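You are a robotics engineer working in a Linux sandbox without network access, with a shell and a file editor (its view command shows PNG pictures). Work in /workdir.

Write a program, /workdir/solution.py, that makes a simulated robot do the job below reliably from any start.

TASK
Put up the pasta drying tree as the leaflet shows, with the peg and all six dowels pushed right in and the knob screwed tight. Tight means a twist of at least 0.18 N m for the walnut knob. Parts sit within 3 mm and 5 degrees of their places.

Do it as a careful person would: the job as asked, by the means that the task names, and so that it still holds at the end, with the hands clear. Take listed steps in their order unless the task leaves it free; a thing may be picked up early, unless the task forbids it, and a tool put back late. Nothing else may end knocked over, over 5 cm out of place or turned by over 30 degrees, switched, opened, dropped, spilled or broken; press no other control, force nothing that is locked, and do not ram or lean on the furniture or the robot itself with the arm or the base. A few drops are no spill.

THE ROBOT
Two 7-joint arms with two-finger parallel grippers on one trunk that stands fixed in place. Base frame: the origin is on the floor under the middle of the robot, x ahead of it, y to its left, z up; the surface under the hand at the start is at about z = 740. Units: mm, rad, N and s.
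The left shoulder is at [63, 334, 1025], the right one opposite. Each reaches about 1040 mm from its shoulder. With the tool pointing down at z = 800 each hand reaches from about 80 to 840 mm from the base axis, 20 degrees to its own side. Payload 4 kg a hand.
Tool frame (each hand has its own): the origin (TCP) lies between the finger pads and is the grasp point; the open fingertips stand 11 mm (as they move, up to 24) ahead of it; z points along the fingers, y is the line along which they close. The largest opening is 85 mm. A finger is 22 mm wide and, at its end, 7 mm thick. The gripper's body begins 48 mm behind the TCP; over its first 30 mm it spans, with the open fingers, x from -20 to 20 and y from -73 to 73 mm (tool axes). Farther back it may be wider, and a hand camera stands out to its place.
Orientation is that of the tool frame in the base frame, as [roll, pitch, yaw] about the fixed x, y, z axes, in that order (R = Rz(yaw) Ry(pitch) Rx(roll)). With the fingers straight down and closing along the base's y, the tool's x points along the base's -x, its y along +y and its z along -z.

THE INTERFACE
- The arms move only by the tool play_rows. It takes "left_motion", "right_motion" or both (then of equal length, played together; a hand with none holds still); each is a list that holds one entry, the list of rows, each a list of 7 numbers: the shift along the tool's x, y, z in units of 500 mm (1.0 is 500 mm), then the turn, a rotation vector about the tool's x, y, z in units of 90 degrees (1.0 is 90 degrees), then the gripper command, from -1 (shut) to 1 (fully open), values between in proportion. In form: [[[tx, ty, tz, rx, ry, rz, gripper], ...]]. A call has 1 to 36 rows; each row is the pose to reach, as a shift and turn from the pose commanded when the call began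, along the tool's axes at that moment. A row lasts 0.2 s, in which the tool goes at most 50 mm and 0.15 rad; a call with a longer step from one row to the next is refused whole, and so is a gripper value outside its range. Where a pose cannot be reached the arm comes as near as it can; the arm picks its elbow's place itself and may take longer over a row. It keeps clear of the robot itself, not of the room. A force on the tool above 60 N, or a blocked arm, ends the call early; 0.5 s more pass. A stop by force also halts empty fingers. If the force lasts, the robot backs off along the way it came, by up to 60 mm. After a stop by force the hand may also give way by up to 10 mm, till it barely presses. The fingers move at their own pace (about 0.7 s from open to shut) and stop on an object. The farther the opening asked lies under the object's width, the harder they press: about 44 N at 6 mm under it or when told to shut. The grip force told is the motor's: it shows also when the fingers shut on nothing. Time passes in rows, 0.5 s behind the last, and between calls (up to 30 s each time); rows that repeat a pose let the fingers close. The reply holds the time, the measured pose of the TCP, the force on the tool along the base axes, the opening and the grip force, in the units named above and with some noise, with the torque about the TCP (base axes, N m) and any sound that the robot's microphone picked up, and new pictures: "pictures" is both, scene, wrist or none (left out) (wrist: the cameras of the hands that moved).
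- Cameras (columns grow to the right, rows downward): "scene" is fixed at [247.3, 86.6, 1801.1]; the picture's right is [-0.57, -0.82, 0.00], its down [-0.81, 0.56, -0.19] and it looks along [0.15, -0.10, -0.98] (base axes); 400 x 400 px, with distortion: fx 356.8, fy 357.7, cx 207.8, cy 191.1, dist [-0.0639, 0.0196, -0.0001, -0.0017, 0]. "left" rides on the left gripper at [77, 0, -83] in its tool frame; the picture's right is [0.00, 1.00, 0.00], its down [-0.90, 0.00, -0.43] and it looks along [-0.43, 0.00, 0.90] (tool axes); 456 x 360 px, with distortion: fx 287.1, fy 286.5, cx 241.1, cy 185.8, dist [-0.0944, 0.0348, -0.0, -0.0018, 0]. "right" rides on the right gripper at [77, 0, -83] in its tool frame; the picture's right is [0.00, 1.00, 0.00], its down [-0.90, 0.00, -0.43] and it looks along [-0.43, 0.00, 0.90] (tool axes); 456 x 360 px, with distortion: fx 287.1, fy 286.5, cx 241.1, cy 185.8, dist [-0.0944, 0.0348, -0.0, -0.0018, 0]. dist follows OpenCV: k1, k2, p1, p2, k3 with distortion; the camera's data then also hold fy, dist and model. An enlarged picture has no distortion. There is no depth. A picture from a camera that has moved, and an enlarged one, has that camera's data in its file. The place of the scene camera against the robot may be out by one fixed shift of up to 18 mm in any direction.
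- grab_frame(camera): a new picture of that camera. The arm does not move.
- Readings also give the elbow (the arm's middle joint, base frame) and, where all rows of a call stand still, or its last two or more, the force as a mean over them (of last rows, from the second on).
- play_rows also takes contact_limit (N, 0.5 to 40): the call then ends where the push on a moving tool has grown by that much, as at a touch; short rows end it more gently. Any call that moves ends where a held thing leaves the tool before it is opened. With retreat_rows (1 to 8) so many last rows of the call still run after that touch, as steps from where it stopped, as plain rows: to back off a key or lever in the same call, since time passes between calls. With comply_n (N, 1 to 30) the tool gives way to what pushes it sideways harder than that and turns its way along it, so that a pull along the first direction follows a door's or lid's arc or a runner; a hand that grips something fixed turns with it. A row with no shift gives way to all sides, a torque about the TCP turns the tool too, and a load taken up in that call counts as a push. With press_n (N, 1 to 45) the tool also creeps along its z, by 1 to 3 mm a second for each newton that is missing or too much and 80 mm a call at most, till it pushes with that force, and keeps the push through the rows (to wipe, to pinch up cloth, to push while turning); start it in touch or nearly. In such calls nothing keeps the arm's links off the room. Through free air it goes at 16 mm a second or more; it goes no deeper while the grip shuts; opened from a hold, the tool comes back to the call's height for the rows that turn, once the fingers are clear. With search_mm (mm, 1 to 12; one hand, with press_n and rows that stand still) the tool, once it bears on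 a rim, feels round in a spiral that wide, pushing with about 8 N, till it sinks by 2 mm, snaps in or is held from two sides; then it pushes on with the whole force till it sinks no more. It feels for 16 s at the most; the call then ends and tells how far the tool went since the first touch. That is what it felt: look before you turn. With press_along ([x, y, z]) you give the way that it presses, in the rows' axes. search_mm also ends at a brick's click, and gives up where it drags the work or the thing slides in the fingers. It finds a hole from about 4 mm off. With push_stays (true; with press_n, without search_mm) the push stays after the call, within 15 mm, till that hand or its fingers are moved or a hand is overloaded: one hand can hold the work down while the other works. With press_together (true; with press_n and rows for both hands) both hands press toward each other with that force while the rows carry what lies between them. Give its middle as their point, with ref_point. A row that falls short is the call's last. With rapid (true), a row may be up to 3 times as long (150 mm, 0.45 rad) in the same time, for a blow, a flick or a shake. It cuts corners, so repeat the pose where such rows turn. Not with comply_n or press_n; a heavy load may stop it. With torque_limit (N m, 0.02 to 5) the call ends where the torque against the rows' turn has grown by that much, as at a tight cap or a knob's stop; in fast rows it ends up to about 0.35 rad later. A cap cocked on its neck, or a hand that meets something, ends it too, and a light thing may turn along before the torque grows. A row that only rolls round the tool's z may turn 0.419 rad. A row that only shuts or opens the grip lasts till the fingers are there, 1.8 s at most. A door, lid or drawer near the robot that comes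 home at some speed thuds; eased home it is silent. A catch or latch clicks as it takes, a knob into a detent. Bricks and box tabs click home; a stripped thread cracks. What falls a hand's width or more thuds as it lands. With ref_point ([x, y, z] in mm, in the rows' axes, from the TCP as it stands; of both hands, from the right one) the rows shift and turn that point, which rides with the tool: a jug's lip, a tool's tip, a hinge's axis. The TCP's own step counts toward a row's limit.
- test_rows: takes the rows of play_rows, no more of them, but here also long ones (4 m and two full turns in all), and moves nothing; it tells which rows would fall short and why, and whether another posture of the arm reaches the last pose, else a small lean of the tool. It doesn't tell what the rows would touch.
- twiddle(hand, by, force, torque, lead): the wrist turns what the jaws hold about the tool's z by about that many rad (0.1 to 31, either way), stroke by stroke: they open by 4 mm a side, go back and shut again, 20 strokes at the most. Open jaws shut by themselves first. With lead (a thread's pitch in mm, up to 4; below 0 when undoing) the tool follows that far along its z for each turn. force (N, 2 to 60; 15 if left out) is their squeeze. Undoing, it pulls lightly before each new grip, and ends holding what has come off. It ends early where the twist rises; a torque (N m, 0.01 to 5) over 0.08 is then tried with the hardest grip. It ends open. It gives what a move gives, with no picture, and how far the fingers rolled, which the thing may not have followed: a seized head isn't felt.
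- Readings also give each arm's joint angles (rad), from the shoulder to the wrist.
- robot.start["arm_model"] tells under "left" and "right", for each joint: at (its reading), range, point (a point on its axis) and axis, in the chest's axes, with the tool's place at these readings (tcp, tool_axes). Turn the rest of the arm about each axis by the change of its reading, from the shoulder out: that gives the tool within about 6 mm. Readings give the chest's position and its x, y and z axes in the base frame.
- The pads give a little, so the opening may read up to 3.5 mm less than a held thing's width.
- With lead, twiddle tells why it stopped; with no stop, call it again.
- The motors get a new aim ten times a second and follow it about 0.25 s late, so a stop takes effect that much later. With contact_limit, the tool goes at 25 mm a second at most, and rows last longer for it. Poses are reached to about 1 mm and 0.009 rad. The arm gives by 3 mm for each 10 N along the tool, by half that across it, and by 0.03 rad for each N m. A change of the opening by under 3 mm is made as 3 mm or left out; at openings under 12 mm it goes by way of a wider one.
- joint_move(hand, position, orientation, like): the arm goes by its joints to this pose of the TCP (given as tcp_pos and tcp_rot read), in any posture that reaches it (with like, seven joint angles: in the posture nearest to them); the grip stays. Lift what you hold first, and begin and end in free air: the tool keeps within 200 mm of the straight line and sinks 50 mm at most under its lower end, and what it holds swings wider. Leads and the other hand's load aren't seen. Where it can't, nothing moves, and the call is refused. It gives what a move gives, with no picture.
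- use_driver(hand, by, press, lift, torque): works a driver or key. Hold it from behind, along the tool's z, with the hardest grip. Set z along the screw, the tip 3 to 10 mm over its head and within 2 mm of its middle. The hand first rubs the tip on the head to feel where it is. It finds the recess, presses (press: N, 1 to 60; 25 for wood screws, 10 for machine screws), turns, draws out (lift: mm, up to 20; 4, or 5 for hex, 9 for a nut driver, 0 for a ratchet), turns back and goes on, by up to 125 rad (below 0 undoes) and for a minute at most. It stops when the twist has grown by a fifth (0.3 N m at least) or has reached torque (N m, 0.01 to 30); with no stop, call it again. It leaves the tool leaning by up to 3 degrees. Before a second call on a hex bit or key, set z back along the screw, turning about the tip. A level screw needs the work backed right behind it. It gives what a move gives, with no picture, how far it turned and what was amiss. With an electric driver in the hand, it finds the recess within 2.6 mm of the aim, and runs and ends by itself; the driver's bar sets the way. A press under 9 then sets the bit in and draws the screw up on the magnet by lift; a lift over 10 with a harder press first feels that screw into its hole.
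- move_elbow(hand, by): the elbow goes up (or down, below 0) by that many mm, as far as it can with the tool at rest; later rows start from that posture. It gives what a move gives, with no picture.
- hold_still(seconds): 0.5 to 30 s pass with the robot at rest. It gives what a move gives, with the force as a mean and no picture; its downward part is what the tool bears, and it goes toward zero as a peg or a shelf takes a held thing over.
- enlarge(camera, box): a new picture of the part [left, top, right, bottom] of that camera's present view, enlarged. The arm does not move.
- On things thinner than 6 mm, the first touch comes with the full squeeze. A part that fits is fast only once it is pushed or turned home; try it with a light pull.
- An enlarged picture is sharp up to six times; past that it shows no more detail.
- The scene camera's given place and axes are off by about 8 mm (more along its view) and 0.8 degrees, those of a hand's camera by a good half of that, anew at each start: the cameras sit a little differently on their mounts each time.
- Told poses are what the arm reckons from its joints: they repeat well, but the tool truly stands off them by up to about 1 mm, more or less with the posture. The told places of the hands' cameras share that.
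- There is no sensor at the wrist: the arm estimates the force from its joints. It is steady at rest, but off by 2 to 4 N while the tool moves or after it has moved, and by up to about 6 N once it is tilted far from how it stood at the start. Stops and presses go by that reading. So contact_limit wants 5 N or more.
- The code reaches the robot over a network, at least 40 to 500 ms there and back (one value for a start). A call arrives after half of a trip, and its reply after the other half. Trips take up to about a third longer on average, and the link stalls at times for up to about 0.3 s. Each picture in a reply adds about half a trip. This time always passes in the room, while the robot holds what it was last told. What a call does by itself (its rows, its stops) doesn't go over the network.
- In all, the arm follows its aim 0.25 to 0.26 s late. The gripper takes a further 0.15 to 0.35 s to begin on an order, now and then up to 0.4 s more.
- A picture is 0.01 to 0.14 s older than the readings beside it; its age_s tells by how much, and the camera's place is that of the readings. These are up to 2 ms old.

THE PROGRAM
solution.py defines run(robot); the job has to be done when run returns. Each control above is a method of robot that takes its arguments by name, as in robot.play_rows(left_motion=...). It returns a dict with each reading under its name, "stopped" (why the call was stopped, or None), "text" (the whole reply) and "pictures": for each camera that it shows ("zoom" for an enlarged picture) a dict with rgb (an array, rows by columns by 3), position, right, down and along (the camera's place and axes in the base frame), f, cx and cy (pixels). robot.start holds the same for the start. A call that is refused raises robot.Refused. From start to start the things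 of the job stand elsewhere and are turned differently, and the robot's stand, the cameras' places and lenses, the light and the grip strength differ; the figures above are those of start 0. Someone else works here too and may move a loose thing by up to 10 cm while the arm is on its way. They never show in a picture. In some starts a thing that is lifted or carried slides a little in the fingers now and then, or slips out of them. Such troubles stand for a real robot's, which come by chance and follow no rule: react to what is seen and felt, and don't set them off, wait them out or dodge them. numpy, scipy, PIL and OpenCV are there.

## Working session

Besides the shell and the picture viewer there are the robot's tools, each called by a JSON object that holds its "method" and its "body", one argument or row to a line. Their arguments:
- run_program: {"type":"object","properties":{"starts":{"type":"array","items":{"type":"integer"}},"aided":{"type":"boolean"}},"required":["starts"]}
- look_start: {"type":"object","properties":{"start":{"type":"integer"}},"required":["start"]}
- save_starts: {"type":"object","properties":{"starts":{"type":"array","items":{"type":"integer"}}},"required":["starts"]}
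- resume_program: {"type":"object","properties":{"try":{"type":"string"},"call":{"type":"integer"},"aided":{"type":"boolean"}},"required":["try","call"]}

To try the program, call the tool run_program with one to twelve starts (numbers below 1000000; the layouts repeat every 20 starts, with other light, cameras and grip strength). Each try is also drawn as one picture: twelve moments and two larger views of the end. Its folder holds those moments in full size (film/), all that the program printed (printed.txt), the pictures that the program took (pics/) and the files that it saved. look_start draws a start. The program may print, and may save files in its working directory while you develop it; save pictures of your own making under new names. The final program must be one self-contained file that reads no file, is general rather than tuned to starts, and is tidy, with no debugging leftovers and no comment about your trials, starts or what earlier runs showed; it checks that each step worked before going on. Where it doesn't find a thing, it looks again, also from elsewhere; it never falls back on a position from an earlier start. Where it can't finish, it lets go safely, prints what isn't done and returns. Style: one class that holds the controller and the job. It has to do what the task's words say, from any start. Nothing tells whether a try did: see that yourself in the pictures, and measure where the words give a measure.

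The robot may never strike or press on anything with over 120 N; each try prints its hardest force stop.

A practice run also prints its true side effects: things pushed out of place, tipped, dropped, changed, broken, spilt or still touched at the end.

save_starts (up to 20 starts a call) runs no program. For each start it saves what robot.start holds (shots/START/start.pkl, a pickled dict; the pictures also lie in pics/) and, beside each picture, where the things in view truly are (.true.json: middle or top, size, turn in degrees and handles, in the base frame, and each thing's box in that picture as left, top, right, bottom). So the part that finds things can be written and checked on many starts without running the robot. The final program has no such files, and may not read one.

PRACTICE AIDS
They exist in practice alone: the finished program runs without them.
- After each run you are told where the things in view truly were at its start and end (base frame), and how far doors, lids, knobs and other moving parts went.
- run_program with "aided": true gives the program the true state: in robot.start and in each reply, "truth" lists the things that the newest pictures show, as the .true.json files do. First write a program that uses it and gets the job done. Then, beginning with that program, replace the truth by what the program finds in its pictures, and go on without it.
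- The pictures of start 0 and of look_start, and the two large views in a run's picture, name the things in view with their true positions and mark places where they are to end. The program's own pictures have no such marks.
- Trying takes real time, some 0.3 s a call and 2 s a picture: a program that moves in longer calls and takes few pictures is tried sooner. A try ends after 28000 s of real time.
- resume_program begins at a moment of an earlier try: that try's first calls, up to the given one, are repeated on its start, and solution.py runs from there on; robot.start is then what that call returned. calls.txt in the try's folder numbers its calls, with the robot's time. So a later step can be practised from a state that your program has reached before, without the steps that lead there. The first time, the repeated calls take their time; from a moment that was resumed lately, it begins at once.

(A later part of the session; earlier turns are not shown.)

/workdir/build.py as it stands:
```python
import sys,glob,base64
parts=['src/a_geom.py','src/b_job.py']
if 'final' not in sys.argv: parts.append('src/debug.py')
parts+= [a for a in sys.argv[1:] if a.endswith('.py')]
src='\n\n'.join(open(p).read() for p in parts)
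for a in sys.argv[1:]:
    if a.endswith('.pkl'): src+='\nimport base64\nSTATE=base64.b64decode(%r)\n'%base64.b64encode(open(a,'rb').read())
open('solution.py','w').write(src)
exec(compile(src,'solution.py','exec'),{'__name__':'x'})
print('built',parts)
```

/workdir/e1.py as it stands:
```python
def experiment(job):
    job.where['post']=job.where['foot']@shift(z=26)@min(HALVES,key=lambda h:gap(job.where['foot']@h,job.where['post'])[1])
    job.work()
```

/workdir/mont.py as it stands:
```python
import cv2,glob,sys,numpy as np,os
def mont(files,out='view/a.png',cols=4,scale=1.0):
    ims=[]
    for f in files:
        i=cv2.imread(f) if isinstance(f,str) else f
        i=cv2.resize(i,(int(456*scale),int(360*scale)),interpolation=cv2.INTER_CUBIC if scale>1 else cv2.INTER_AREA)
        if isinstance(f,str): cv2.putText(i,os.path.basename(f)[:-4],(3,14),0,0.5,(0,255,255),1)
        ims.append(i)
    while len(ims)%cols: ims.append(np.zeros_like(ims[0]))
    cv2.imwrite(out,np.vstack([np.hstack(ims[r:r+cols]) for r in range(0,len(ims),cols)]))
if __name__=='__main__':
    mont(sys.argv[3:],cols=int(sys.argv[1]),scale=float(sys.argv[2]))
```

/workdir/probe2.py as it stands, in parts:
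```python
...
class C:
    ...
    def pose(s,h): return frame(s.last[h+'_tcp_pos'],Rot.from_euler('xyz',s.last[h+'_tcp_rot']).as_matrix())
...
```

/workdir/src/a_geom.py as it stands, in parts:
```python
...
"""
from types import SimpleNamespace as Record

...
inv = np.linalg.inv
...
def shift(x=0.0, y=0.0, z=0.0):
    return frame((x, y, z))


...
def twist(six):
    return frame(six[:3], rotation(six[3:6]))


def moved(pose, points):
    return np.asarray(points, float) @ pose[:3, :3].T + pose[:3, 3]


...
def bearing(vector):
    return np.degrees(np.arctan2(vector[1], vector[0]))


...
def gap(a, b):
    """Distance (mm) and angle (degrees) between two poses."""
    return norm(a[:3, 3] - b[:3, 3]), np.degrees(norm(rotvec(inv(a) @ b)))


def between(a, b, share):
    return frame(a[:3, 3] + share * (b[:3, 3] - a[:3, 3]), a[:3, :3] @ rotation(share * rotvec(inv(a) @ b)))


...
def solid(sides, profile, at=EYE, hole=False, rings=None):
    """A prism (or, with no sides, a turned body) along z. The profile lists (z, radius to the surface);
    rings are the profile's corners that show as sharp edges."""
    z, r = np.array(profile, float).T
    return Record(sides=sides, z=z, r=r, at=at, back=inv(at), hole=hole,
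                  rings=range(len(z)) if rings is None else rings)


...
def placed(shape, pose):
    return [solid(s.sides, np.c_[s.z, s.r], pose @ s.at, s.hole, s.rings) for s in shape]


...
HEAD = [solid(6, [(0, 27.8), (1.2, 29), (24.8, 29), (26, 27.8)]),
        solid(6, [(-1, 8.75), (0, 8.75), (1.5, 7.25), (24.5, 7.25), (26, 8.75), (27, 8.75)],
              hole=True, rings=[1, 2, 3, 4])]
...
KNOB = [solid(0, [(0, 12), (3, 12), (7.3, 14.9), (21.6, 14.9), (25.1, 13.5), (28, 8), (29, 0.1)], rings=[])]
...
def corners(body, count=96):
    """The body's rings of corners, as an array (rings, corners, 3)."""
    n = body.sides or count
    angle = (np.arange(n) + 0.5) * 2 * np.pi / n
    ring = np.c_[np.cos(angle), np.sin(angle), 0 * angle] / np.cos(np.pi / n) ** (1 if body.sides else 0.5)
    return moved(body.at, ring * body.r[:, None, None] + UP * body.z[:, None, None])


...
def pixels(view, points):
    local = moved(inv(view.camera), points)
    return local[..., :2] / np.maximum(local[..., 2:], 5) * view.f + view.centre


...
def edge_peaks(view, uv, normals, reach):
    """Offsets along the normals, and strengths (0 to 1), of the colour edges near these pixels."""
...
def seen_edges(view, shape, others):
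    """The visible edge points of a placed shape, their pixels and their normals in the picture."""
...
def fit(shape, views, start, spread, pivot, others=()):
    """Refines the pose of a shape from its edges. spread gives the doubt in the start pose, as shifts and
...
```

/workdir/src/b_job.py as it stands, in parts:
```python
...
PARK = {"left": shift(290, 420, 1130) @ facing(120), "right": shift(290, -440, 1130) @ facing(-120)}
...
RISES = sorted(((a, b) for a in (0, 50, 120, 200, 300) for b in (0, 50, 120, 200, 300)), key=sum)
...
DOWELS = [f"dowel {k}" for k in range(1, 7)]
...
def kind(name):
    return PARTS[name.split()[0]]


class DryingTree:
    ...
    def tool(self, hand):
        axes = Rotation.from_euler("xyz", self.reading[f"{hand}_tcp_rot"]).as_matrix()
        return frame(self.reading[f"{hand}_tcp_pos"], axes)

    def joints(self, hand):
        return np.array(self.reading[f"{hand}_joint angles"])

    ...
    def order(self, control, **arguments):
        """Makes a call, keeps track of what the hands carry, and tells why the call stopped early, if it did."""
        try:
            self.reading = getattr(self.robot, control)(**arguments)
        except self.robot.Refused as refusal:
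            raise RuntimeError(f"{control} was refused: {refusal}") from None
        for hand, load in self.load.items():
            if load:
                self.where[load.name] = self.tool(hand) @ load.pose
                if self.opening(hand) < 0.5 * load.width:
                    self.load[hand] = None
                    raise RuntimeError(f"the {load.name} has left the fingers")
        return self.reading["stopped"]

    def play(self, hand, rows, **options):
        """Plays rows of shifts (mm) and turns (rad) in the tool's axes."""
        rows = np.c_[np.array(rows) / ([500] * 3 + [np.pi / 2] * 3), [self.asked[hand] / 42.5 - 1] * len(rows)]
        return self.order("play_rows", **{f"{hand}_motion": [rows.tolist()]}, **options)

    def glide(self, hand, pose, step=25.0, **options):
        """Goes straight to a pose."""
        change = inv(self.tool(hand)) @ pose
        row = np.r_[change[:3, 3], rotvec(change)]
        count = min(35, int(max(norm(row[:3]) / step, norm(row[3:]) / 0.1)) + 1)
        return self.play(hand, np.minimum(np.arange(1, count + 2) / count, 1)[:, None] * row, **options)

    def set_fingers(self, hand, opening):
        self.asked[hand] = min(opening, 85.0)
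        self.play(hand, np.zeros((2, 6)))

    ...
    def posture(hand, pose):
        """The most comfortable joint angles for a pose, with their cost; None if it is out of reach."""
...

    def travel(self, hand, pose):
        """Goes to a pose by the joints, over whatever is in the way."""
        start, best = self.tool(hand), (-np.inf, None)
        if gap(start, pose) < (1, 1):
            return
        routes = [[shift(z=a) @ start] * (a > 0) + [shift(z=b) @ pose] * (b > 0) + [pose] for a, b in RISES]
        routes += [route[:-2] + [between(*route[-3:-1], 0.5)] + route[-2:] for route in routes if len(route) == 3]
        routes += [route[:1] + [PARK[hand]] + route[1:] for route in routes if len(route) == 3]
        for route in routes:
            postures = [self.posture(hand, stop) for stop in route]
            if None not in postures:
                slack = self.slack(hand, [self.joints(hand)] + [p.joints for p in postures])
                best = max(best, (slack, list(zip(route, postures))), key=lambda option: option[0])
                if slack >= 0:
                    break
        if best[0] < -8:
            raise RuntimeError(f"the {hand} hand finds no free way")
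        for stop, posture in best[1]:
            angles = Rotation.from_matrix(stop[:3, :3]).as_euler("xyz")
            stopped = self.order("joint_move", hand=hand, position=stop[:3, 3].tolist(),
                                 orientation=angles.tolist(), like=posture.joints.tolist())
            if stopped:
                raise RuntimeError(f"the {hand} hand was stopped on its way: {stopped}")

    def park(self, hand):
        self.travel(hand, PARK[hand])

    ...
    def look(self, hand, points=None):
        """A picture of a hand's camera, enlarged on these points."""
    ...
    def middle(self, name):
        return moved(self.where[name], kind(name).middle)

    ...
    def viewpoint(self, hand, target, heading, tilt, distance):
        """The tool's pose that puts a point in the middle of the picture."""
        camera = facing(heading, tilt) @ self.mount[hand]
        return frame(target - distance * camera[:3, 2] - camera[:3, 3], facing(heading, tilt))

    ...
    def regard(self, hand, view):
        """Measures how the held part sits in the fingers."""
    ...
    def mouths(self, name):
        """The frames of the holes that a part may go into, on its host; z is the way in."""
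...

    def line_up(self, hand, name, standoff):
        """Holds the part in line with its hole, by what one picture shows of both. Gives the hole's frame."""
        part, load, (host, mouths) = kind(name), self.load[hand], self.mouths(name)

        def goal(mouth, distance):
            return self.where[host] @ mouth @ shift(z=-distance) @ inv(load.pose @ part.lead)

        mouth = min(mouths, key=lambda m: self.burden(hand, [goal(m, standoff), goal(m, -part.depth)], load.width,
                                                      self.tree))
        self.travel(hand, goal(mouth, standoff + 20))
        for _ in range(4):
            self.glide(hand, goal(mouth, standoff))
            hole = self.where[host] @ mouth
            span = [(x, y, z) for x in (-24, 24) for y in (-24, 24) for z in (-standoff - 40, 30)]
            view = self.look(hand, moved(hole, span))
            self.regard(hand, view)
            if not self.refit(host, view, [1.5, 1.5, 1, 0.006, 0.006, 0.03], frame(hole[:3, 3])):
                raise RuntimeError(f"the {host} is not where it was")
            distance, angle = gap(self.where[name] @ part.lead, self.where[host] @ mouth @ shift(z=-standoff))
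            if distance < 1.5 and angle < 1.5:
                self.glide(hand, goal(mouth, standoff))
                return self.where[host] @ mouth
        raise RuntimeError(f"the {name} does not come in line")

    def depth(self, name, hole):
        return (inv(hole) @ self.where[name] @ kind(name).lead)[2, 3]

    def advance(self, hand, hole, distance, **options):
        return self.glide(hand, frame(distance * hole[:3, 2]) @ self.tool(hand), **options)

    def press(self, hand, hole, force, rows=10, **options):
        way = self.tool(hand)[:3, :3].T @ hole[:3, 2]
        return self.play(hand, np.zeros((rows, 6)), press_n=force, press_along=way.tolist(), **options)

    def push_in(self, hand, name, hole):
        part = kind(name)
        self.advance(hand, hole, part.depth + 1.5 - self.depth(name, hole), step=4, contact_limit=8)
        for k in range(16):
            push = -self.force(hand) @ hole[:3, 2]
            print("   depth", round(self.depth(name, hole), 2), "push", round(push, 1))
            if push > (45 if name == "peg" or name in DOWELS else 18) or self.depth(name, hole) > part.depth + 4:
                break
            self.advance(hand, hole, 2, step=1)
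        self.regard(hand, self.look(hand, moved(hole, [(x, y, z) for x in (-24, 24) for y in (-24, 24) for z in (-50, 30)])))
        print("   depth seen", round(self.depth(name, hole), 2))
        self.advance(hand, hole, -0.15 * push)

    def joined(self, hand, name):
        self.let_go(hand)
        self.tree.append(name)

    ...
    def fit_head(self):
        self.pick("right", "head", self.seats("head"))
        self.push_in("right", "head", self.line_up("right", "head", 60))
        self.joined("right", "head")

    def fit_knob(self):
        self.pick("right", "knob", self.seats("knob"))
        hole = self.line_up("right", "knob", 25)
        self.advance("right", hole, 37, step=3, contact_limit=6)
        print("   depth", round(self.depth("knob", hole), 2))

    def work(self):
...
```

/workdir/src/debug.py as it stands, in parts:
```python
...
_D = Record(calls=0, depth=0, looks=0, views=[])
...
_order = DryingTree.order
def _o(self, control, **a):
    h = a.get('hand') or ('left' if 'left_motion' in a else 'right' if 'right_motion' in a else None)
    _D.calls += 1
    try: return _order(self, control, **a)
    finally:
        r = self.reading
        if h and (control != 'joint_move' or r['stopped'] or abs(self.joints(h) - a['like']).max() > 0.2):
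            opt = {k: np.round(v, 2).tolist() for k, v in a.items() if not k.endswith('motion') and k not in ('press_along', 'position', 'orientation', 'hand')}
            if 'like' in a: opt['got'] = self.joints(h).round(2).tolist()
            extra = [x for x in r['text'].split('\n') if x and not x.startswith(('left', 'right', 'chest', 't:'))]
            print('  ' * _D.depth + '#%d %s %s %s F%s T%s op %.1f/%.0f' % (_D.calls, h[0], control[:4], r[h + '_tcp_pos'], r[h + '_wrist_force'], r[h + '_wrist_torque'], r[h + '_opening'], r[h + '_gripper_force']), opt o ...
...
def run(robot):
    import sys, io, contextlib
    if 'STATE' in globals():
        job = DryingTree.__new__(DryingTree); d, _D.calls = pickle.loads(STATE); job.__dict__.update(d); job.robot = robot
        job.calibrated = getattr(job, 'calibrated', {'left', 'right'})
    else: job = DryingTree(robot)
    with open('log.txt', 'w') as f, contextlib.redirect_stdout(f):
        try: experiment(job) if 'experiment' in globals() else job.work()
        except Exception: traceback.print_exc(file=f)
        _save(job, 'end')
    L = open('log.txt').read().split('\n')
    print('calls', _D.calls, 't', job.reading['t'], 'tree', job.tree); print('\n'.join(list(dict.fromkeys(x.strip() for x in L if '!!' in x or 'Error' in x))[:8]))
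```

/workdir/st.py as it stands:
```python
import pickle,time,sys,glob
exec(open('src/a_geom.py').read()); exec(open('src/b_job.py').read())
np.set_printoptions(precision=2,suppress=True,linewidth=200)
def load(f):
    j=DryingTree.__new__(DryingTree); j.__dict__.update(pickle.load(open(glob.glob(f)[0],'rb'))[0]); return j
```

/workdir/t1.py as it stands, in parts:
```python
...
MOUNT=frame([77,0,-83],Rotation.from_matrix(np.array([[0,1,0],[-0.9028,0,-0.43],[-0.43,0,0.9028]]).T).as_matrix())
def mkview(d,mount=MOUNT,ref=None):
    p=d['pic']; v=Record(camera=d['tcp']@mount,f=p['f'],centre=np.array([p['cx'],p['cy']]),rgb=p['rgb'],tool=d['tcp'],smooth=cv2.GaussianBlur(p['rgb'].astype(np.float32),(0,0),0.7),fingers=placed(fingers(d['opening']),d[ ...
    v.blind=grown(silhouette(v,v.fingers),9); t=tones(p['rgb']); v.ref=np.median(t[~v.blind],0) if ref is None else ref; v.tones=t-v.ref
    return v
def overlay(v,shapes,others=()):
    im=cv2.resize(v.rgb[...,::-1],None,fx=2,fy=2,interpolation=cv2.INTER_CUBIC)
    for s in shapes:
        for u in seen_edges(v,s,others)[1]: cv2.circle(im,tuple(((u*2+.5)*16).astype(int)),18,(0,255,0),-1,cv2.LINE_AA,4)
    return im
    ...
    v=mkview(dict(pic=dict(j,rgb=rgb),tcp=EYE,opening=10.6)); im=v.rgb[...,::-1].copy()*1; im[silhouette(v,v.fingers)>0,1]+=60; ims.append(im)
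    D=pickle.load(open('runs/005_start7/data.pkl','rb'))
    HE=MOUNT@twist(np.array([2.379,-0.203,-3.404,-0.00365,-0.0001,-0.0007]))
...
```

View /workdir/view/a.png

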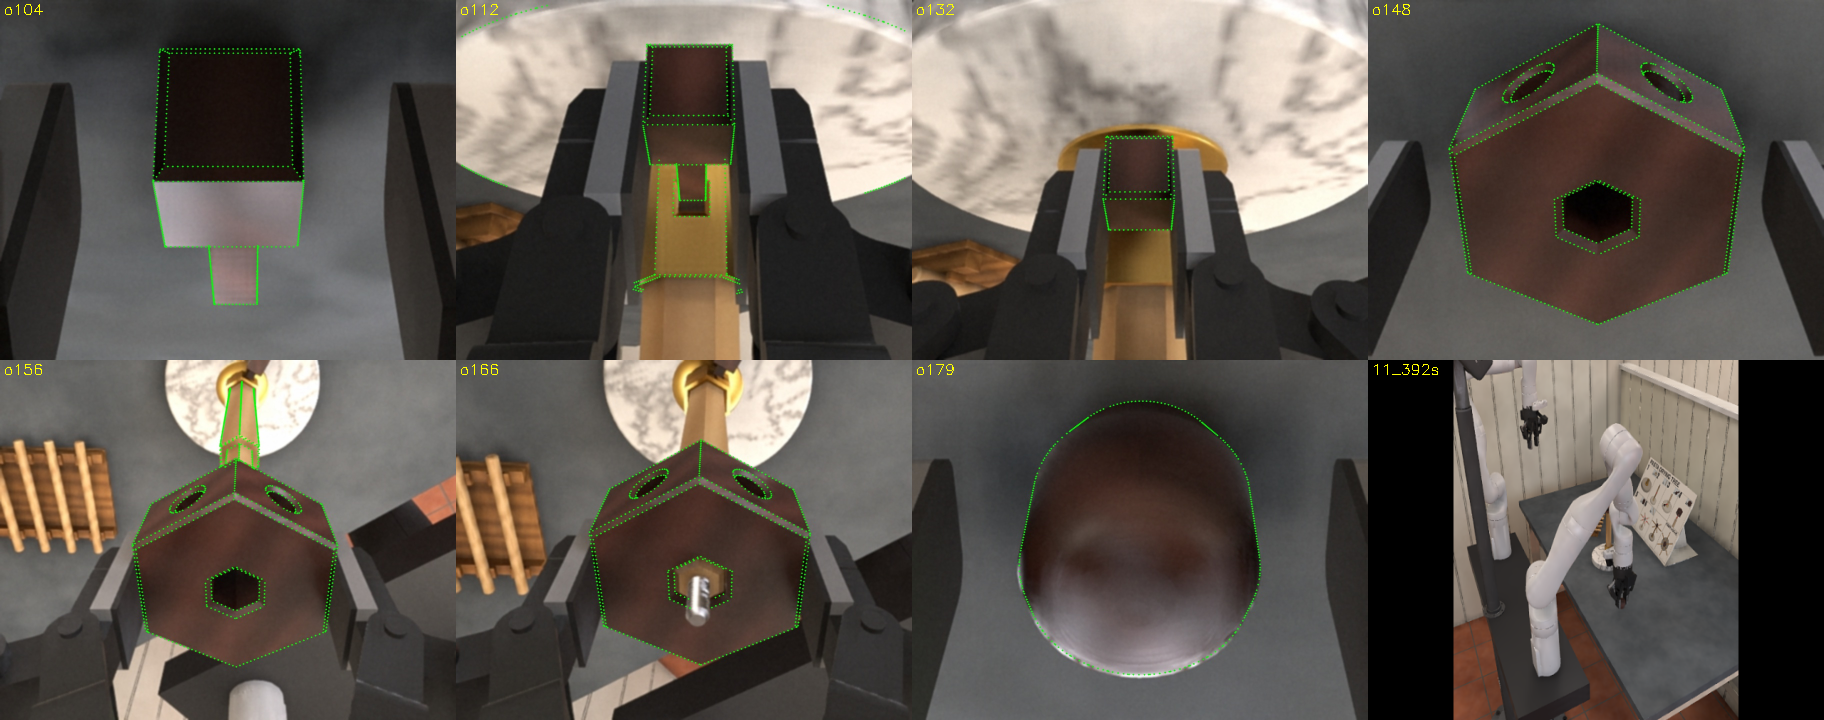

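```bash
cd /workdir && python3 - <<'E'
s=open('src/b_job.py').read()
a=s.index('    def travel'); b=s.index('    def park')
s=s[:a]+'''    def routes(self, hand, pose):
        """Free ways to a pose, as lists of stops with their joint angles, the plainest first."""
        start, tight = self.tool(hand), []
        routes = [[shift(z=a) @ start] * (a > 0) + [shift(z=b) @ pose] * (b > 0) + [pose] for a, b in RISES]
        lifted = [route for route in routes if len(route) == 3]
        routes += [[a, between(a, b, 0.5), b, c] for a, b, c in lifted] + [[a, PARK[hand], b, c] for a, b, c in lifted]
        for route in routes:
            postures = [self.posture(hand, stop) for stop in route]
            if None not in postures and all(abs(p.joints[3]) > 0.62 for p in postures[:-1]):
                postures = [p.joints for p in postures]
                slack = self.slack(hand, [self.joints(hand)] + postures)
                if slack >= 0:
                    yield list(zip(route, postures))
                elif slack > -8:
                    tight.append((slack, list(zip(route, postures))))
        yield from (route for _, route in sorted(tight, key=lambda option: -option[0]))

    def jump(self, hand, pose, joints):
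        """Moves by the joints; tells whether the arm agreed to."""
        try:
            stopped = self.order("joint_move", hand=hand, position=pose[:3, 3].tolist(), like=joints.tolist(),
                                 orientation=Rotation.from_matrix(pose[:3, :3]).as_euler("xyz").tolist())
        except self.robot.Refused:
            return False
        if stopped:
            raise RuntimeError(f"the {hand} hand was stopped on its way: {stopped}")
        return True

    def travel(self, hand, pose):
        """Goes to a pose by the joints, over whatever is in the way."""
        for _ in range(4):
            start = self.tool(hand)
            if max(gap(start, pose)) < 2:
                return
            for route in islice(self.routes(hand, pose), 12):
                if all(self.jump(hand, *stop) for stop in route):
                    return
                if max(gap(start, self.tool(hand))) > 2:
                    break
            else:
                break
        raise RuntimeError(f"the {hand} hand finds no free way")

'''+s[b:]
s=s.replace('''        try:
            self.reading = getattr(self.robot, control)(**arguments)
        except self.robot.Refused as refusal:
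            raise RuntimeError(f"{control} was refused: {refusal}") from None
''','''        self.reading = getattr(self.robot, control)(**arguments)
''')
s=s.replace('''    def line_up(self, hand, name, standoff):''','''    def line_up(self, hand, name, standoff, aside=0.0):''')
s=s.replace('''        self.travel(hand, goal(mouth, standoff + 20))
        for _ in range(4):
            self.glide(hand, goal(mouth, standoff))
''','''        self.travel(hand, goal(mouth, standoff + 15) @ shift(x=-aside))
        for _ in range(4):
            self.glide(hand, goal(mouth, standoff) @ shift(x=-aside))
''')
s=s.replace('''            distance, angle = gap(self.where[name] @ part.lead, self.where[host] @ mouth @ shift(z=-standoff))
            if distance < 1.5 and angle < 1.5:
                self.glide(hand, goal(mouth, standoff))
''','''            distance, angle = gap(self.tool(hand), goal(mouth, standoff) @ shift(x=-aside))
            if distance < 3 and angle < 2:
                self.glide(hand, goal(mouth, standoff))
''')
s=s.replace('self.line_up("right", "head", 60)','self.line_up("right", "head", 20, 38)')
s=s.replace('self.line_up("right", "knob", 25)','self.line_up("right", "knob", 10, 20)')
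a=s.index('    def push_in'); b=s.index('    def joined')
s=s[:a]+'''    def push_in(self, hand, name, hole):
        part = kind(name)
        tight = name == "peg" or name in DOWELS
        seat = hole @ shift(z=part.depth + 2) @ inv(self.load[hand].pose @ part.lead)
        self.glide(hand, seat, step=3, contact_limit=20 if tight else 10)
        for force in (8, 12, 16, 20, 24, 28, 32, 38, 45) if tight else (10,):
            self.press(hand, hole, force, 4)
            print("   depth", round(self.depth(name, hole), 2), "push", round(-self.force(hand) @ hole[:3, 2], 1))
            if self.depth(name, hole) > part.depth + 4:
                break
        self.regard(hand, self.look(hand, moved(hole, [(x, y, z) for x in (-24, 24) for y in (-24, 24) for z in (-50, 30)])))
        print("   depth seen", round(self.depth(name, hole), 2))

'''+s[b:]
s=s.replace('''        self.advance("right", hole, 37, step=3, contact_limit=6)
        print("   depth", round(self.depth("knob", hole), 2))
''','''        self.advance("right", hole, 22, step=2, contact_limit=6)
        print("   depth", round(self.depth("knob", hole), 2), self.joints("right"))
''')
open('src/b_job.py','w').write(s)
s=open('src/a_geom.py').read()
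s=s.replace("from types import","from itertools import islice\nfrom types import")
open('src/a_geom.py','w').write(s)
s=open('src/debug.py').read()
s=s.replace("    try: return _order(self, control, **a)\n","    try: return _order(self, control, **a)\n    except self.robot.Refused as e:\n        _D.calls -= 1; print('!! refused', e); raise\n")
s=s.replace("except Exception: traceback.print_exc(file=f)","except Exception as e: print('Error', repr(e), [(x.name, x.lineno) for x in traceback.extract_tb(e.__traceback__) if x.name != 'g'][-5:])")
s=s.replace("extra = [x for x in","extra = [x.replace('the force on the tool changed by as much as was asked; the commanded pose now lies on the row\\'s line, as far along as the tool got', 'TOUCH') for x in")
open('src/debug.py','w').write(s)
E
python3 build.py e1.py runs/008_start7/state_087_fit_peg.pkl
```

```text
built ['src/a_geom.py', 'src/b_job.py', 'src/debug.py', 'e1.py']
```

{"method": "resume_program", "body": {
  "try": "008_start7",
  "call": 87
}}

```text
start 7: the program ran to its end; ended at 389 s after 87 calls; force stops 0; side effects: gk tree knob is still touched; picture: runs/010_start7/film.png
truly, at the start (base frame, mm): marble foot middle [507.0, 45.0, 773.0], turned 124.0 degrees; beech post middle [582.0, -229.0, 751.0], turned -18.0 degrees; walnut peg middle [331.0, -193.0, 748.0], turned 178.0 degrees; walnut head middle [393.0, -126.0, 753.0], turned 175.0 degrees; beech dowel middle [601.0, 411.0, 761.0], turned -36.0 degrees; beech dowel middle [581.0, 384.0, 761.0], turned -36.0 degrees; beech dowel middle [561.0, 356.0, 761.0], turned -36.0 degrees; beech dowel middle [541.0, 329.0, 761.0], turned -36.0 degrees; beech dowel middle [521.0, 301.0, 761.0], turned -36.0 degrees; beech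 dowel middle [501.0, 274.0, 761.0], turned -36.0 degrees; walnut knob middle [404.0, -261.0, 754.0], turned -126.0 degrees; dowel rest middle [551.0, 342.0, 750.0], turned -126.0 degrees; leaflet middle [827.0, 79.0, 873.0], turned -94.0 degrees
truly, at the end (base frame, mm): marble foot middle [507.0, 48.0, 773.0], turned 25.0 degrees; beech post middle [507.0, 48.0, 880.0], turned -155.0 degrees; walnut peg middle [509.0, 41.0, 787.0], turned 25.0 degrees; walnut head middle [507.0, 49.0, 969.0], turned -155.0 degrees; beech dowel middle [601.0, 411.0, 761.0], turned -36.0 degrees; beech dowel middle [581.0, 384.0, 761.0], turned -36.0 degrees; beech dowel middle [561.0, 356.0, 761.0], turned -36.0 degrees; beech dowel middle [541.0, 329.0, 761.0], turned -36.0 degrees; beech dowel middle [521.0, 301.0, 761.0], turned -36.0 degrees; beech dowel middle [501.0, 274.0, 761.0], turned -36.0 degrees; walnut knob middle [508.0, 48.0, 1002.0], turned 131.0 degrees; leaflet middle [827.0, 79.0, 873.0], turned -94.0 degrees; dowel rest middle [551.0, 342.0, 750.0], turned -126.0 degrees
calls 174 t 389.4 tree ['foot', 'post', 'peg', 'head']
```

```bash
cd /workdir; R=runs/010_start7; sed -n '/line_up(right, peg/,/fit_head/p;/line_up(right, head/,/fit_knob/p;/line_up(right, knob/,$p' $R/log.txt | cut -c1-170
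```

```text
  > line_up(right, peg, 8) #107
    > travel(right, [550.2 -47.4 808.2]) #107
    #111 r play [543.4, -34.1, 808.6] F[1.4, -1.3, 1.0] T[0.21, 0.11, 0.31] op 16.0/39 
    fit #113 peg True score 0.60 at [529.7  -4.  787.7] moved [-0.7  0.1 -0.4] rot [-0.1 -0.1  0.1]
    fit #113 foot True score 0.78 at [507.7  45.  766.5] moved [-0.4 -0.7 -0.2] rot [-0.   0.1  0.4]
    #114 r play [545.1, -34.1, 808.6] F[1.9, -0.8, 0.4] T[0.13, 0.23, 0.38] op 16.0/38 
  > push_in(right, peg, [514.2  30.9 787.5]) #114
    #115 r play [524.0, 9.3, 808.3] F[4.1, -3.8, 1.2] T[0.17, -0.11, 0.24] op 16.0/38 {'contact_limit': 20}
    #116 r play [524.0, 9.4, 808.3] F[4.2, -6.4, 1.6] T[0.18, -0.09, 0.24] op 16.0/39 {'press_n': 8}
   depth 40.24 push 7.6
    #117 r play [524.0, 9.7, 808.4] F[5.4, -10.3, 2.3] T[0.18, -0.06, 0.25] op 16.0/39 {'press_n': 12}
   depth 40.47 push 11.6
    #118 r play [524.1, 11.1, 808.3] F[6.5, -13.3, 3.4] T[0.24, -0.13, 0.27] op 16.0/39 {'press_n': 16}
   depth 41.67 push 14.8
    #119 r play [524.2, 13.2, 808.4] F[8.1, -16.8, 3.9] T[0.1, -0.04, 0.34] op 16.0/39 {'press_n': 20}
   depth 43.44 push 18.6
    #120 r play [523.7, 15.6, 808.5] F[9.5, -20.5, 4.6] T[0.05, -0.14, 0.24] op 16.0/38 {'press_n': 24}
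   depth 45.67 push 22.6
    fit #122 peg True score 0.55 at [510.   45.5 786.7] moved [-0.2  0.2 -0.4] rot [-0.1 -0.1  0.1]
   depth seen 45.96
  > let_go(right) #122
    #123 r play [517.2, 27.6, 807.9] F[6.4, -3.4, 0.6] T[0.23, -0.03, 0.1] op 32.4/1 
    #124 r play [524.2, 8.7, 846.5] F[1.5, 0.8, -0.4] T[-0.12, 0.15, 0.23] op 32.0/0 
  > let_go(left) #124
    #125 l play [508.6, 59.2, 849.6] F[-0.2, 0.6, 0.4] T[0.11, 0.1, 0.21] op 38.0/0 
    #126 l play [513.0, 99.0, 865.2] F[0.4, 0.5, -1.0] T[-0.11, 0.06, 0.22] op 38.0/0 
  > travel(left, [ 290.  420. 1130.]) #126
    #128 l join [289.6, 420.3, 1250.4] F[1.6, -1.2, 0.0] T[0.08, 0.24, -0.1] op 38.0/0 {'like': [-2.54, 0.16, -2.42, 1.3, 0.12, 1.96, 1.21], 'got': [-2.39, 0.16, -2.2, 1.
> fit_head() #129
  > line_up(right, head, 20, 38) #139
    > travel(right, [ 476.    67.4 1042.7]) #139
    #143 r play [475.9, 67.3, 1027.6] F[2.0, -0.5, 1.0] T[0.08, 0.14, 0.22] op 58.0/38 
    fit #145 head True score 0.83 at [ 476.1   67.5 1014.7] moved [ 0.1  0.4 -0.2] rot [ 0.1 -0.1  0. ]
    fit #145 post True score 0.86 at [507.4  48.6 880.8] moved [-0.3  3.1  0.1] rot [0.1 0.1 0.6]
    #146 r play [507.4, 47.8, 1028.4] F[0.8, 0.3, 0.7] T[-0.18, -0.08, 0.07] op 58.0/38 
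  > push_in(right, head, [507.2  48.2 982.3]) #146
    #147 r play [506.9, 48.6, 982.2] F[2.2, -0.4, 4.1] T[-0.01, 0.17, 0.2] op 58.0/39 {'contact_limit': 10}
    #148 r play [507.2, 49.0, 982.2] F[2.1, -1.1, 9.6] T[0.0, 0.24, 0.19] op 58.0/39 {'press_n': 10}
   depth 25.85 push 9.6
    fit #150 head True score 0.83 at [507.4  49.  969.6] moved [ 0.  -0.   0.1] rot [0.  0.1 0. ]
   depth seen 25.73
  > let_go(right) #150
    #151 r play [507.2, 48.9, 982.1] F[2.6, 0.5, 1.8] T[-0.04, 0.28, 0.15] op 74.4/0 
    #152 r play [506.5, 48.3, 1021.8] F[1.3, 1.2, -0.3] T[-0.23, -0.04, 0.13] op 74.4/0 
> fit_knob() #152
  > line_up(right, knob, 10, 20) #164
    > travel(right, [ 486.8   49.7 1049.6]) #164
    #167 r play [486.6, 48.7, 1034.7] F[2.0, 0.1, 0.8] T[-0.04, 0.25, 0.18] op 29.6/39 
    fit #169 knob True score 0.81 at [ 486.7   49.1 1018.8] moved [ 0.2 -0.5  0.3] rot [-0.2 -2.  -0. ]
    fit #169 head True score 0.77 at [507.3  48.4 969.4] moved [-0.1 -0.6 -0.1] rot [-0.1  0.1 -0. ]
    #170 r play [487.7, 50.1, 1035.3] F[1.5, 0.0, 0.5] T[-0.07, 0.1, 0.18] op 29.6/39 
    fit #172 knob True score 0.81 at [ 487.1   50.3 1019.3] moved [ 0. -0. -0.] rot [-0.1 -0.4  0. ]
    fit #172 head True score 0.80 at [507.1  48.7 969.4] moved [-0.3  0.2  0. ] rot [-0.2  0.1 -0. ]
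    #173 r play [508.4, 48.4, 1033.9] F[0.4, -1.0, 0.2] T[0.12, -0.04, 0.06] op 29.6/39 
  #174 r play [508.4, 48.7, 1019.5] F[2.0, -0.1, 1.9] T[0.1, -0.02, 0.15] op 29.6/38 {'contact_limit': 6} stopped in row 11 (right hand): TOUCH
   depth 4.78 [ 0.47  0.79 -0.57  0.87  0.36  1.59 -0.97]
```

```bash
cd /workdir && cat > e2.py <<'E'
def experiment(job):
    V=[]
    def say(t): print('   ',t,[x for x in job.reading['text'].split('\n') if not x.startswith(('left','right','chest','t:'))], job.joints('right')[6])
    for k in range(2):
        n=8
        job.play('right',[[0,0,0,0,0,0.2*(i+1)] for i in range(n)]+[[0,0,0,0,0,0.2*n]],press_n=6,torque_limit=0.15); say('turn')
    for k in range(4):
        job.order('twiddle',hand='right',by=12.5,force=15,torque=0.25,lead=1.0); say('tw')
        if 'twist' in job.reading['text'] and 'rose' in job.reading['text']: break
    job.load['right']=None; job.asked['right']=60; job.set_fingers('right',60)
    job.glide('right',shift(z=50)@job.tool('right')); job.park('right')
    c=job.middle('head')
    job.set_fingers('left',85)
    face=job.where['head']@job.mouths('dowel 1')[1][0]
    side=bearing(-face[:3,2])
    for tilt,d,pt,size in ((-115,190,c+[0,0,25],22),(-115,150,face[:3,3],10),(-100,150,face[:3,3],10),(-70,150,c+[0,0,15],35)):
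        try: job.travel('left',job.viewpoint('left',pt,side,tilt,d))
        except RuntimeError: continue
        v=job.look('left',pt+size*np.array([[1,1,1],[-1,-1,-1],[1,-1,1],[-1,1,-1]])); V.append(v)
    pickle.dump((V,job.where),open('views.pkl','wb'))
    job.park('left')
E
python3 build.py e2.py runs/010_start7/state_174_end.pkl
```

```text
built ['src/a_geom.py', 'src/b_job.py', 'src/debug.py', 'e2.py']
```

{"method": "resume_program", "body": {
  "try": "010_start7",
  "call": 174
}}

```text
start 7: the program ran to its end; ended at 646 s after 24 calls; force stops 0; side effects: none; picture: runs/011_start7/film.png
truly, at the start (base frame, mm): marble foot middle [507.0, 45.0, 773.0], turned 124.0 degrees; beech post middle [582.0, -229.0, 751.0], turned -18.0 degrees; walnut peg middle [331.0, -193.0, 748.0], turned 178.0 degrees; walnut head middle [393.0, -126.0, 753.0], turned 175.0 degrees; beech dowel middle [601.0, 411.0, 761.0], turned -36.0 degrees; beech dowel middle [581.0, 384.0, 761.0], turned -36.0 degrees; beech dowel middle [561.0, 356.0, 761.0], turned -36.0 degrees; beech dowel middle [541.0, 329.0, 761.0], turned -36.0 degrees; beech dowel middle [521.0, 301.0, 761.0], turned -36.0 degrees; beech dowel middle [501.0, 274.0, 761.0], turned -36.0 degrees; walnut knob middle [404.0, -261.0, 754.0], turned -126.0 degrees; dowel rest middle [551.0, 342.0, 750.0], turned -126.0 degrees; leaflet middle [827.0, 79.0, 873.0], turned -94.0 degrees
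truly, at the end (base frame, mm): marble foot middle [508.0, 49.0, 773.0], turned 25.0 degrees; beech post middle [508.0, 49.0, 880.0], turned -154.0 degrees; walnut peg middle [511.0, 43.0, 787.0], turned 24.0 degrees; walnut head middle [508.0, 49.0, 969.0], turned -154.0 degrees; beech dowel middle [601.0, 411.0, 761.0], turned -36.0 degrees; beech dowel middle [581.0, 384.0, 761.0], turned -36.0 degrees; beech dowel middle [561.0, 356.0, 761.0], turned -36.0 degrees; beech dowel middle [541.0, 329.0, 761.0], turned -36.0 degrees; beech dowel middle [521.0, 301.0, 761.0], turned -36.0 degrees; beech dowel middle [501.0, 274.0, 761.0], turned -36.0 degrees; walnut knob middle [508.0, 49.0, 996.0], turned 115.0 degrees
calls 191 t 646.4 tree ['foot', 'post', 'peg', 'head']
!! refused it found no way there; nothing moved
!! the left hand finds no free way
```

```bash
cd /workdir; R=runs/011_start7; cat $R/log.txt | cut -c1-420; ls $R/pics | grep png
```

```text
#175 r play [508.8, 49.1, 1019.3] F[2.7, 0.3, 2.4] T[-0.18, 0.17, 0.21] op 29.6/39 {'press_n': 6, 'torque_limit': 0.15} stopped in row 6 (right hand): the torque grew by the amount asked; the commanded pose is now the measured one
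    turn ['stopped in row 6 (right hand): the torque grew by the amount asked; the commanded pose is now the measured one'] -1.876
#176 r play [508.0, 49.0, 1015.0] F[1.1, 0.5, -12.8] T[-0.26, 0.08, 0.26] op 29.6/38 {'press_n': 6, 'torque_limit': 0.15}
    turn [] -3.079
#177 r twid [511.9, 47.6, 1015.1] F[1.8, -0.1, 0.6] T[-0.01, 0.12, 0.14] op 44.4/0 {'by': 12.5, 'force': 15, 'torque': 0.25, 'lead': 1.0} fingers rolled: 12.217 strokes: 5
    tw ['fingers rolled: 12.217', 'strokes: 5'] -2.815
#178 r twid [512.0, 48.3, 1014.5] F[1.1, 0.0, 1.1] T[0.0, 0.06, 0.18] op 44.4/0 {'by': 12.5, 'force': 15, 'torque': 0.25, 'lead': 1.0} fingers rolled: 12.497 strokes: 5
    tw ['fingers rolled: 12.497', 'strokes: 5'] -2.763
#179 r twid [512.2, 48.6, 1013.0] F[1.6, -0.1, 1.8] T[0.0, 0.01, 0.15] op 44.8/0 {'by': 12.5, 'force': 15, 'torque': 0.25, 'lead': 1.0} fingers rolled: 10.524 strokes: 6 stopped: the twist at the wrist rose to the torque asked for
    tw ['fingers rolled: 10.524', 'strokes: 6', 'stopped: the twist at the wrist rose to the torque asked for'] -0.086
#180 r play [512.2, 48.6, 1013.0] F[1.6, -0.1, 1.8] T[0.01, 0.0, 0.15] op 60.0/0 
#181 r play [512.5, 48.2, 1063.5] F[0.8, -0.5, 0.1] T[-0.02, -0.07, 0.12] op 60.0/0 
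> travel(right, [ 290. -440. 1130.]) #181
#183 l play [290.3, 419.8, 1130.3] F[1.6, 0.1, -0.2] T[-0.07, 0.37, 0.05] op 85.2/0 
> travel(left, [474.6 122.2 961.1]) #183
!! refused it found no way there; nothing moved
  #183 l join [290.3, 419.8, 1130.3] F[1.6, 0.1, -0.2] T[-0.07, 0.37, 0.05] op 85.2/0 {'like': [-0.59, 0.45, -0.59, 2.3, -1.99, 1.6, 2.81], 'got': [-2.23, 0.3, -2.18, 1.71, 0.24, 1.6, 1.09]}
!! refused it found no way there; nothing moved
  #184 l join [290.5, 420.2, 1180.6] F[0.4, -0.4, 0.3] T[-0.07, 0.0, 0.05] op 85.2/0 {'like': [-0.59, 0.45, -0.59, 2.3, -1.99, 1.6, 2.81], 'got': [-2.19, 0.29, -2.18, 1.54, 0.24, 1.76, 1.09]}
!! refused it found no way there; nothing moved
  #184 l join [290.5, 420.2, 1180.6] F[0.4, -0.4, 0.3] T[-0.07, 0.0, 0.05] op 85.2/0 {'like': [-0.59, 0.45, -0.59, 2.3, -1.99, 1.6, 2.81], 'got': [-2.19, 0.29, -2.18, 1.54, 0.24, 1.76, 1.09]}
  #185 l join [290.3, 420.3, 1230.8] F[0.7, 0.3, -1.1] T[-0.17, 0.13, -0.04] op 85.2/0 {'like': [-2.6, 0.18, -2.48, 1.38, 0.12, 1.89, 1.2], 'got': [-2.45, 0.18, -2.26, 1.36, 0.14, 1.89, 1.27]}
!! refused it found no way there; nothing moved
  #185 l join [290.3, 420.3, 1230.8] F[0.7, 0.3, -1.1] T[-0.17, 0.13, -0.04] op 85.2/0 {'like': [-0.59, 0.45, -0.59, 2.3, -1.99, 1.6, 2.81], 'got': [-2.45, 0.18, -2.26, 1.36, 0.14, 1.89, 1.27]}
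!! refused it found no way there; nothing moved
  #185 l join [290.3, 420.3, 1230.8] F[0.7, 0.3, -1.1] T[-0.17, 0.13, -0.04] op 85.2/0 {'like': [-0.59, 0.45, -0.59, 2.3, -1.99, 1.6, 2.81], 'got': [-2.45, 0.18, -2.26, 1.36, 0.14, 1.89, 1.27]}
  !! the left hand finds no free way
> travel(left, [479.5 112.3 935.8]) #185
!! refused it found no way there; nothing moved
  #185 l join [290.3, 420.3, 1230.8] F[0.7, 0.3, -1.1] T[-0.17, 0.13, -0.04] op 85.2/0 {'like': [-0.5, 0.52, -0.52, 2.32, -2.0, 1.63, 2.91], 'got': [-2.45, 0.18, -2.26, 1.36, 0.14, 1.89, 1.27]}
  !! the left hand finds no free way
> travel(left, [476.3 118.9 947.4]) #185
!! refused it found no way there; nothing moved
  #185 l join [290.3, 420.3, 1230.8] F[0.7, 0.3, -1.1] T[-0.17, 0.13, -0.04] op 85.2/0 {'like': [-0.34, 0.5, -0.18, 2.35, -1.84, 1.59, 2.88], 'got': [-2.45, 0.18, -2.26, 1.36, 0.14, 1.89, 1.27]}
  !! the left hand finds no free way
> travel(left, [486.9  96.9 989.2]) #185
> travel(left, [ 290.  420. 1130.]) #189
237_zoom.png
```

```bash
cd /workdir && python3 - <<'E'
from st import *
from mont import mont
V,W=pickle.load(open('runs/011_start7/views.pkl','rb'))
v=V[0]
r=fit(HEAD,[v],W['head'],[2,2,1,.01,.01,.04],W['head']); print(r.score,r.pose[:3,3])
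im=cv2.resize(v.smooth[...,::-1].clip(0,255).astype('uint8'),None,fx=3,fy=3,interpolation=cv2.INTER_CUBIC)
im=(255*(im/255.)**0.7).astype('uint8')
for s in (placed(HEAD,r.pose),placed(KNOB,r.pose@shift(z=26))):
    for u in seen_edges(v,s,[])[1]: cv2.circle(im,tuple(((u*3+1)*16).astype(int)),18,(0,255,0),-1,cv2.LINE_AA,4)
cv2.imwrite('view/a.png',im)
E
```

```text
0.6014985092574813 [507.77  49.05 956.07]
```

View /workdir/view/a.png

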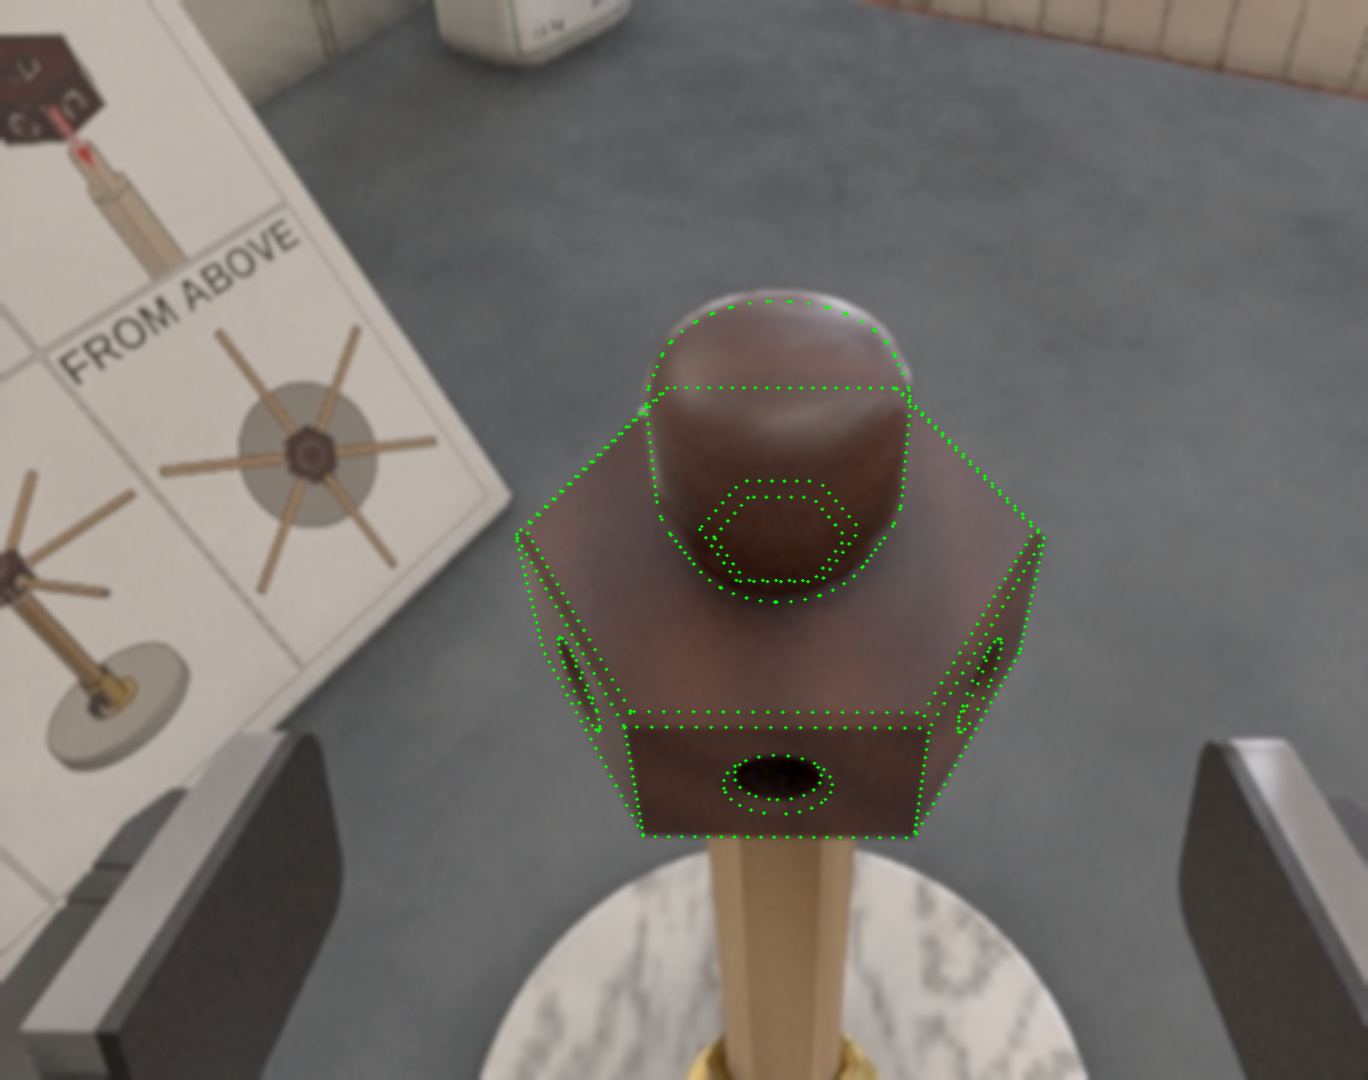

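```bash
cd /workdir && cat > t5.py <<'E'
from st import *
import t1,json
from mont import mont
V,W=pickle.load(open('runs/011_start7/views.pkl','rb'))
v=V[0]; r=fit(HEAD,[v],W['head'],[2,2,1,.01,.01,.04],W['head'])
items=[(v,r.pose@shift(z=26),0.1)]
D=pickle.load(open('runs/005_start7/data.pkl','rb'))
HE=t1.MOUNT@twist(np.array([2.379,-0.203,-3.404,-0.00365,-0.0001,-0.0007]))
items.append((t1.mkview(D[13],HE),shift(404.5,-260.7,740),1.5))
j=load('runs/010_start7/state_174*')
def fromrun(R,n,tcp=None):
    p=json.load(open(f'{R}/pics/{n}_zoom.json')); rgb=cv2.imread(f'{R}/pics/{n}_zoom.png')[...,::-1]
    return p,rgb
def shape(p): return [solid(0,[(0,p[0]),(p[1],p[0]+.01),(p[2],p[3]),(p[4],p[3]),(p[5],p[6]),(29,p[7])],rings=[])]
p0=np.array([11,4,7,15,25,27.5,14,11.]); sp=np.array([1,1,2,.3,2,1,1,2])
x=np.r_[p0,np.zeros(2*len(items))]
def pose(x,k): return shift(*x[8+2*k:10+2*k])@items[k][1]
for it in range(8):
    S=[]
    for k,(v,_,_) in enumerate(items):
        pts,uv,n=seen_edges(v,placed(shape(x),pose(x,k)),[])
        off,st=edge_peaks(v,uv,n,7 if it<3 else 4); w=st*np.exp(-.5*(off/(5 if it<3 else 2))**2); b=w.argmax(1); i=np.arange(len(b))
        S.append((uv+n*off[i,b][:,None],w[i,b]))
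    def res(x):
        o=[(x[:8]-p0)/sp]
        for k,(v,_,s) in enumerate(items):
            h=cv2.convexHull(pixels(v,corners(placed(shape(x),pose(x,k))[0]).reshape(-1,3)).astype('float32'))
            o+=[np.array([cv2.pointPolygonTest(h,tuple(map(float,u)),True) for u in S[k][0]])*S[k][1]**.5,x[8+2*k:10+2*k]/s]
        return np.concatenate(o)
    s=least_squares(res,x,loss='soft_l1',jac=lambda x:np.array([(res(x+.05*d)-res(x-.05*d))/.1 for d in np.eye(len(x))]).T,max_nfev=8); x=s.x
print(x,np.std(s.fun))
ims=[]
for k,(v,_,_) in enumerate(items):
    v.rgb=v.smooth.clip(0,255).astype('uint8'); ims.append(t1.overlay(v,[placed(shape(x),pose(x,k))]))
mont(ims,cols=2,scale=1.6)
E
python3 t5.py
```

```text
[11.6   4.    8.88 14.94 23.04 26.53 13.58 10.16  0.07 -0.19  0.28  0.24] 0.4457235938330052
```

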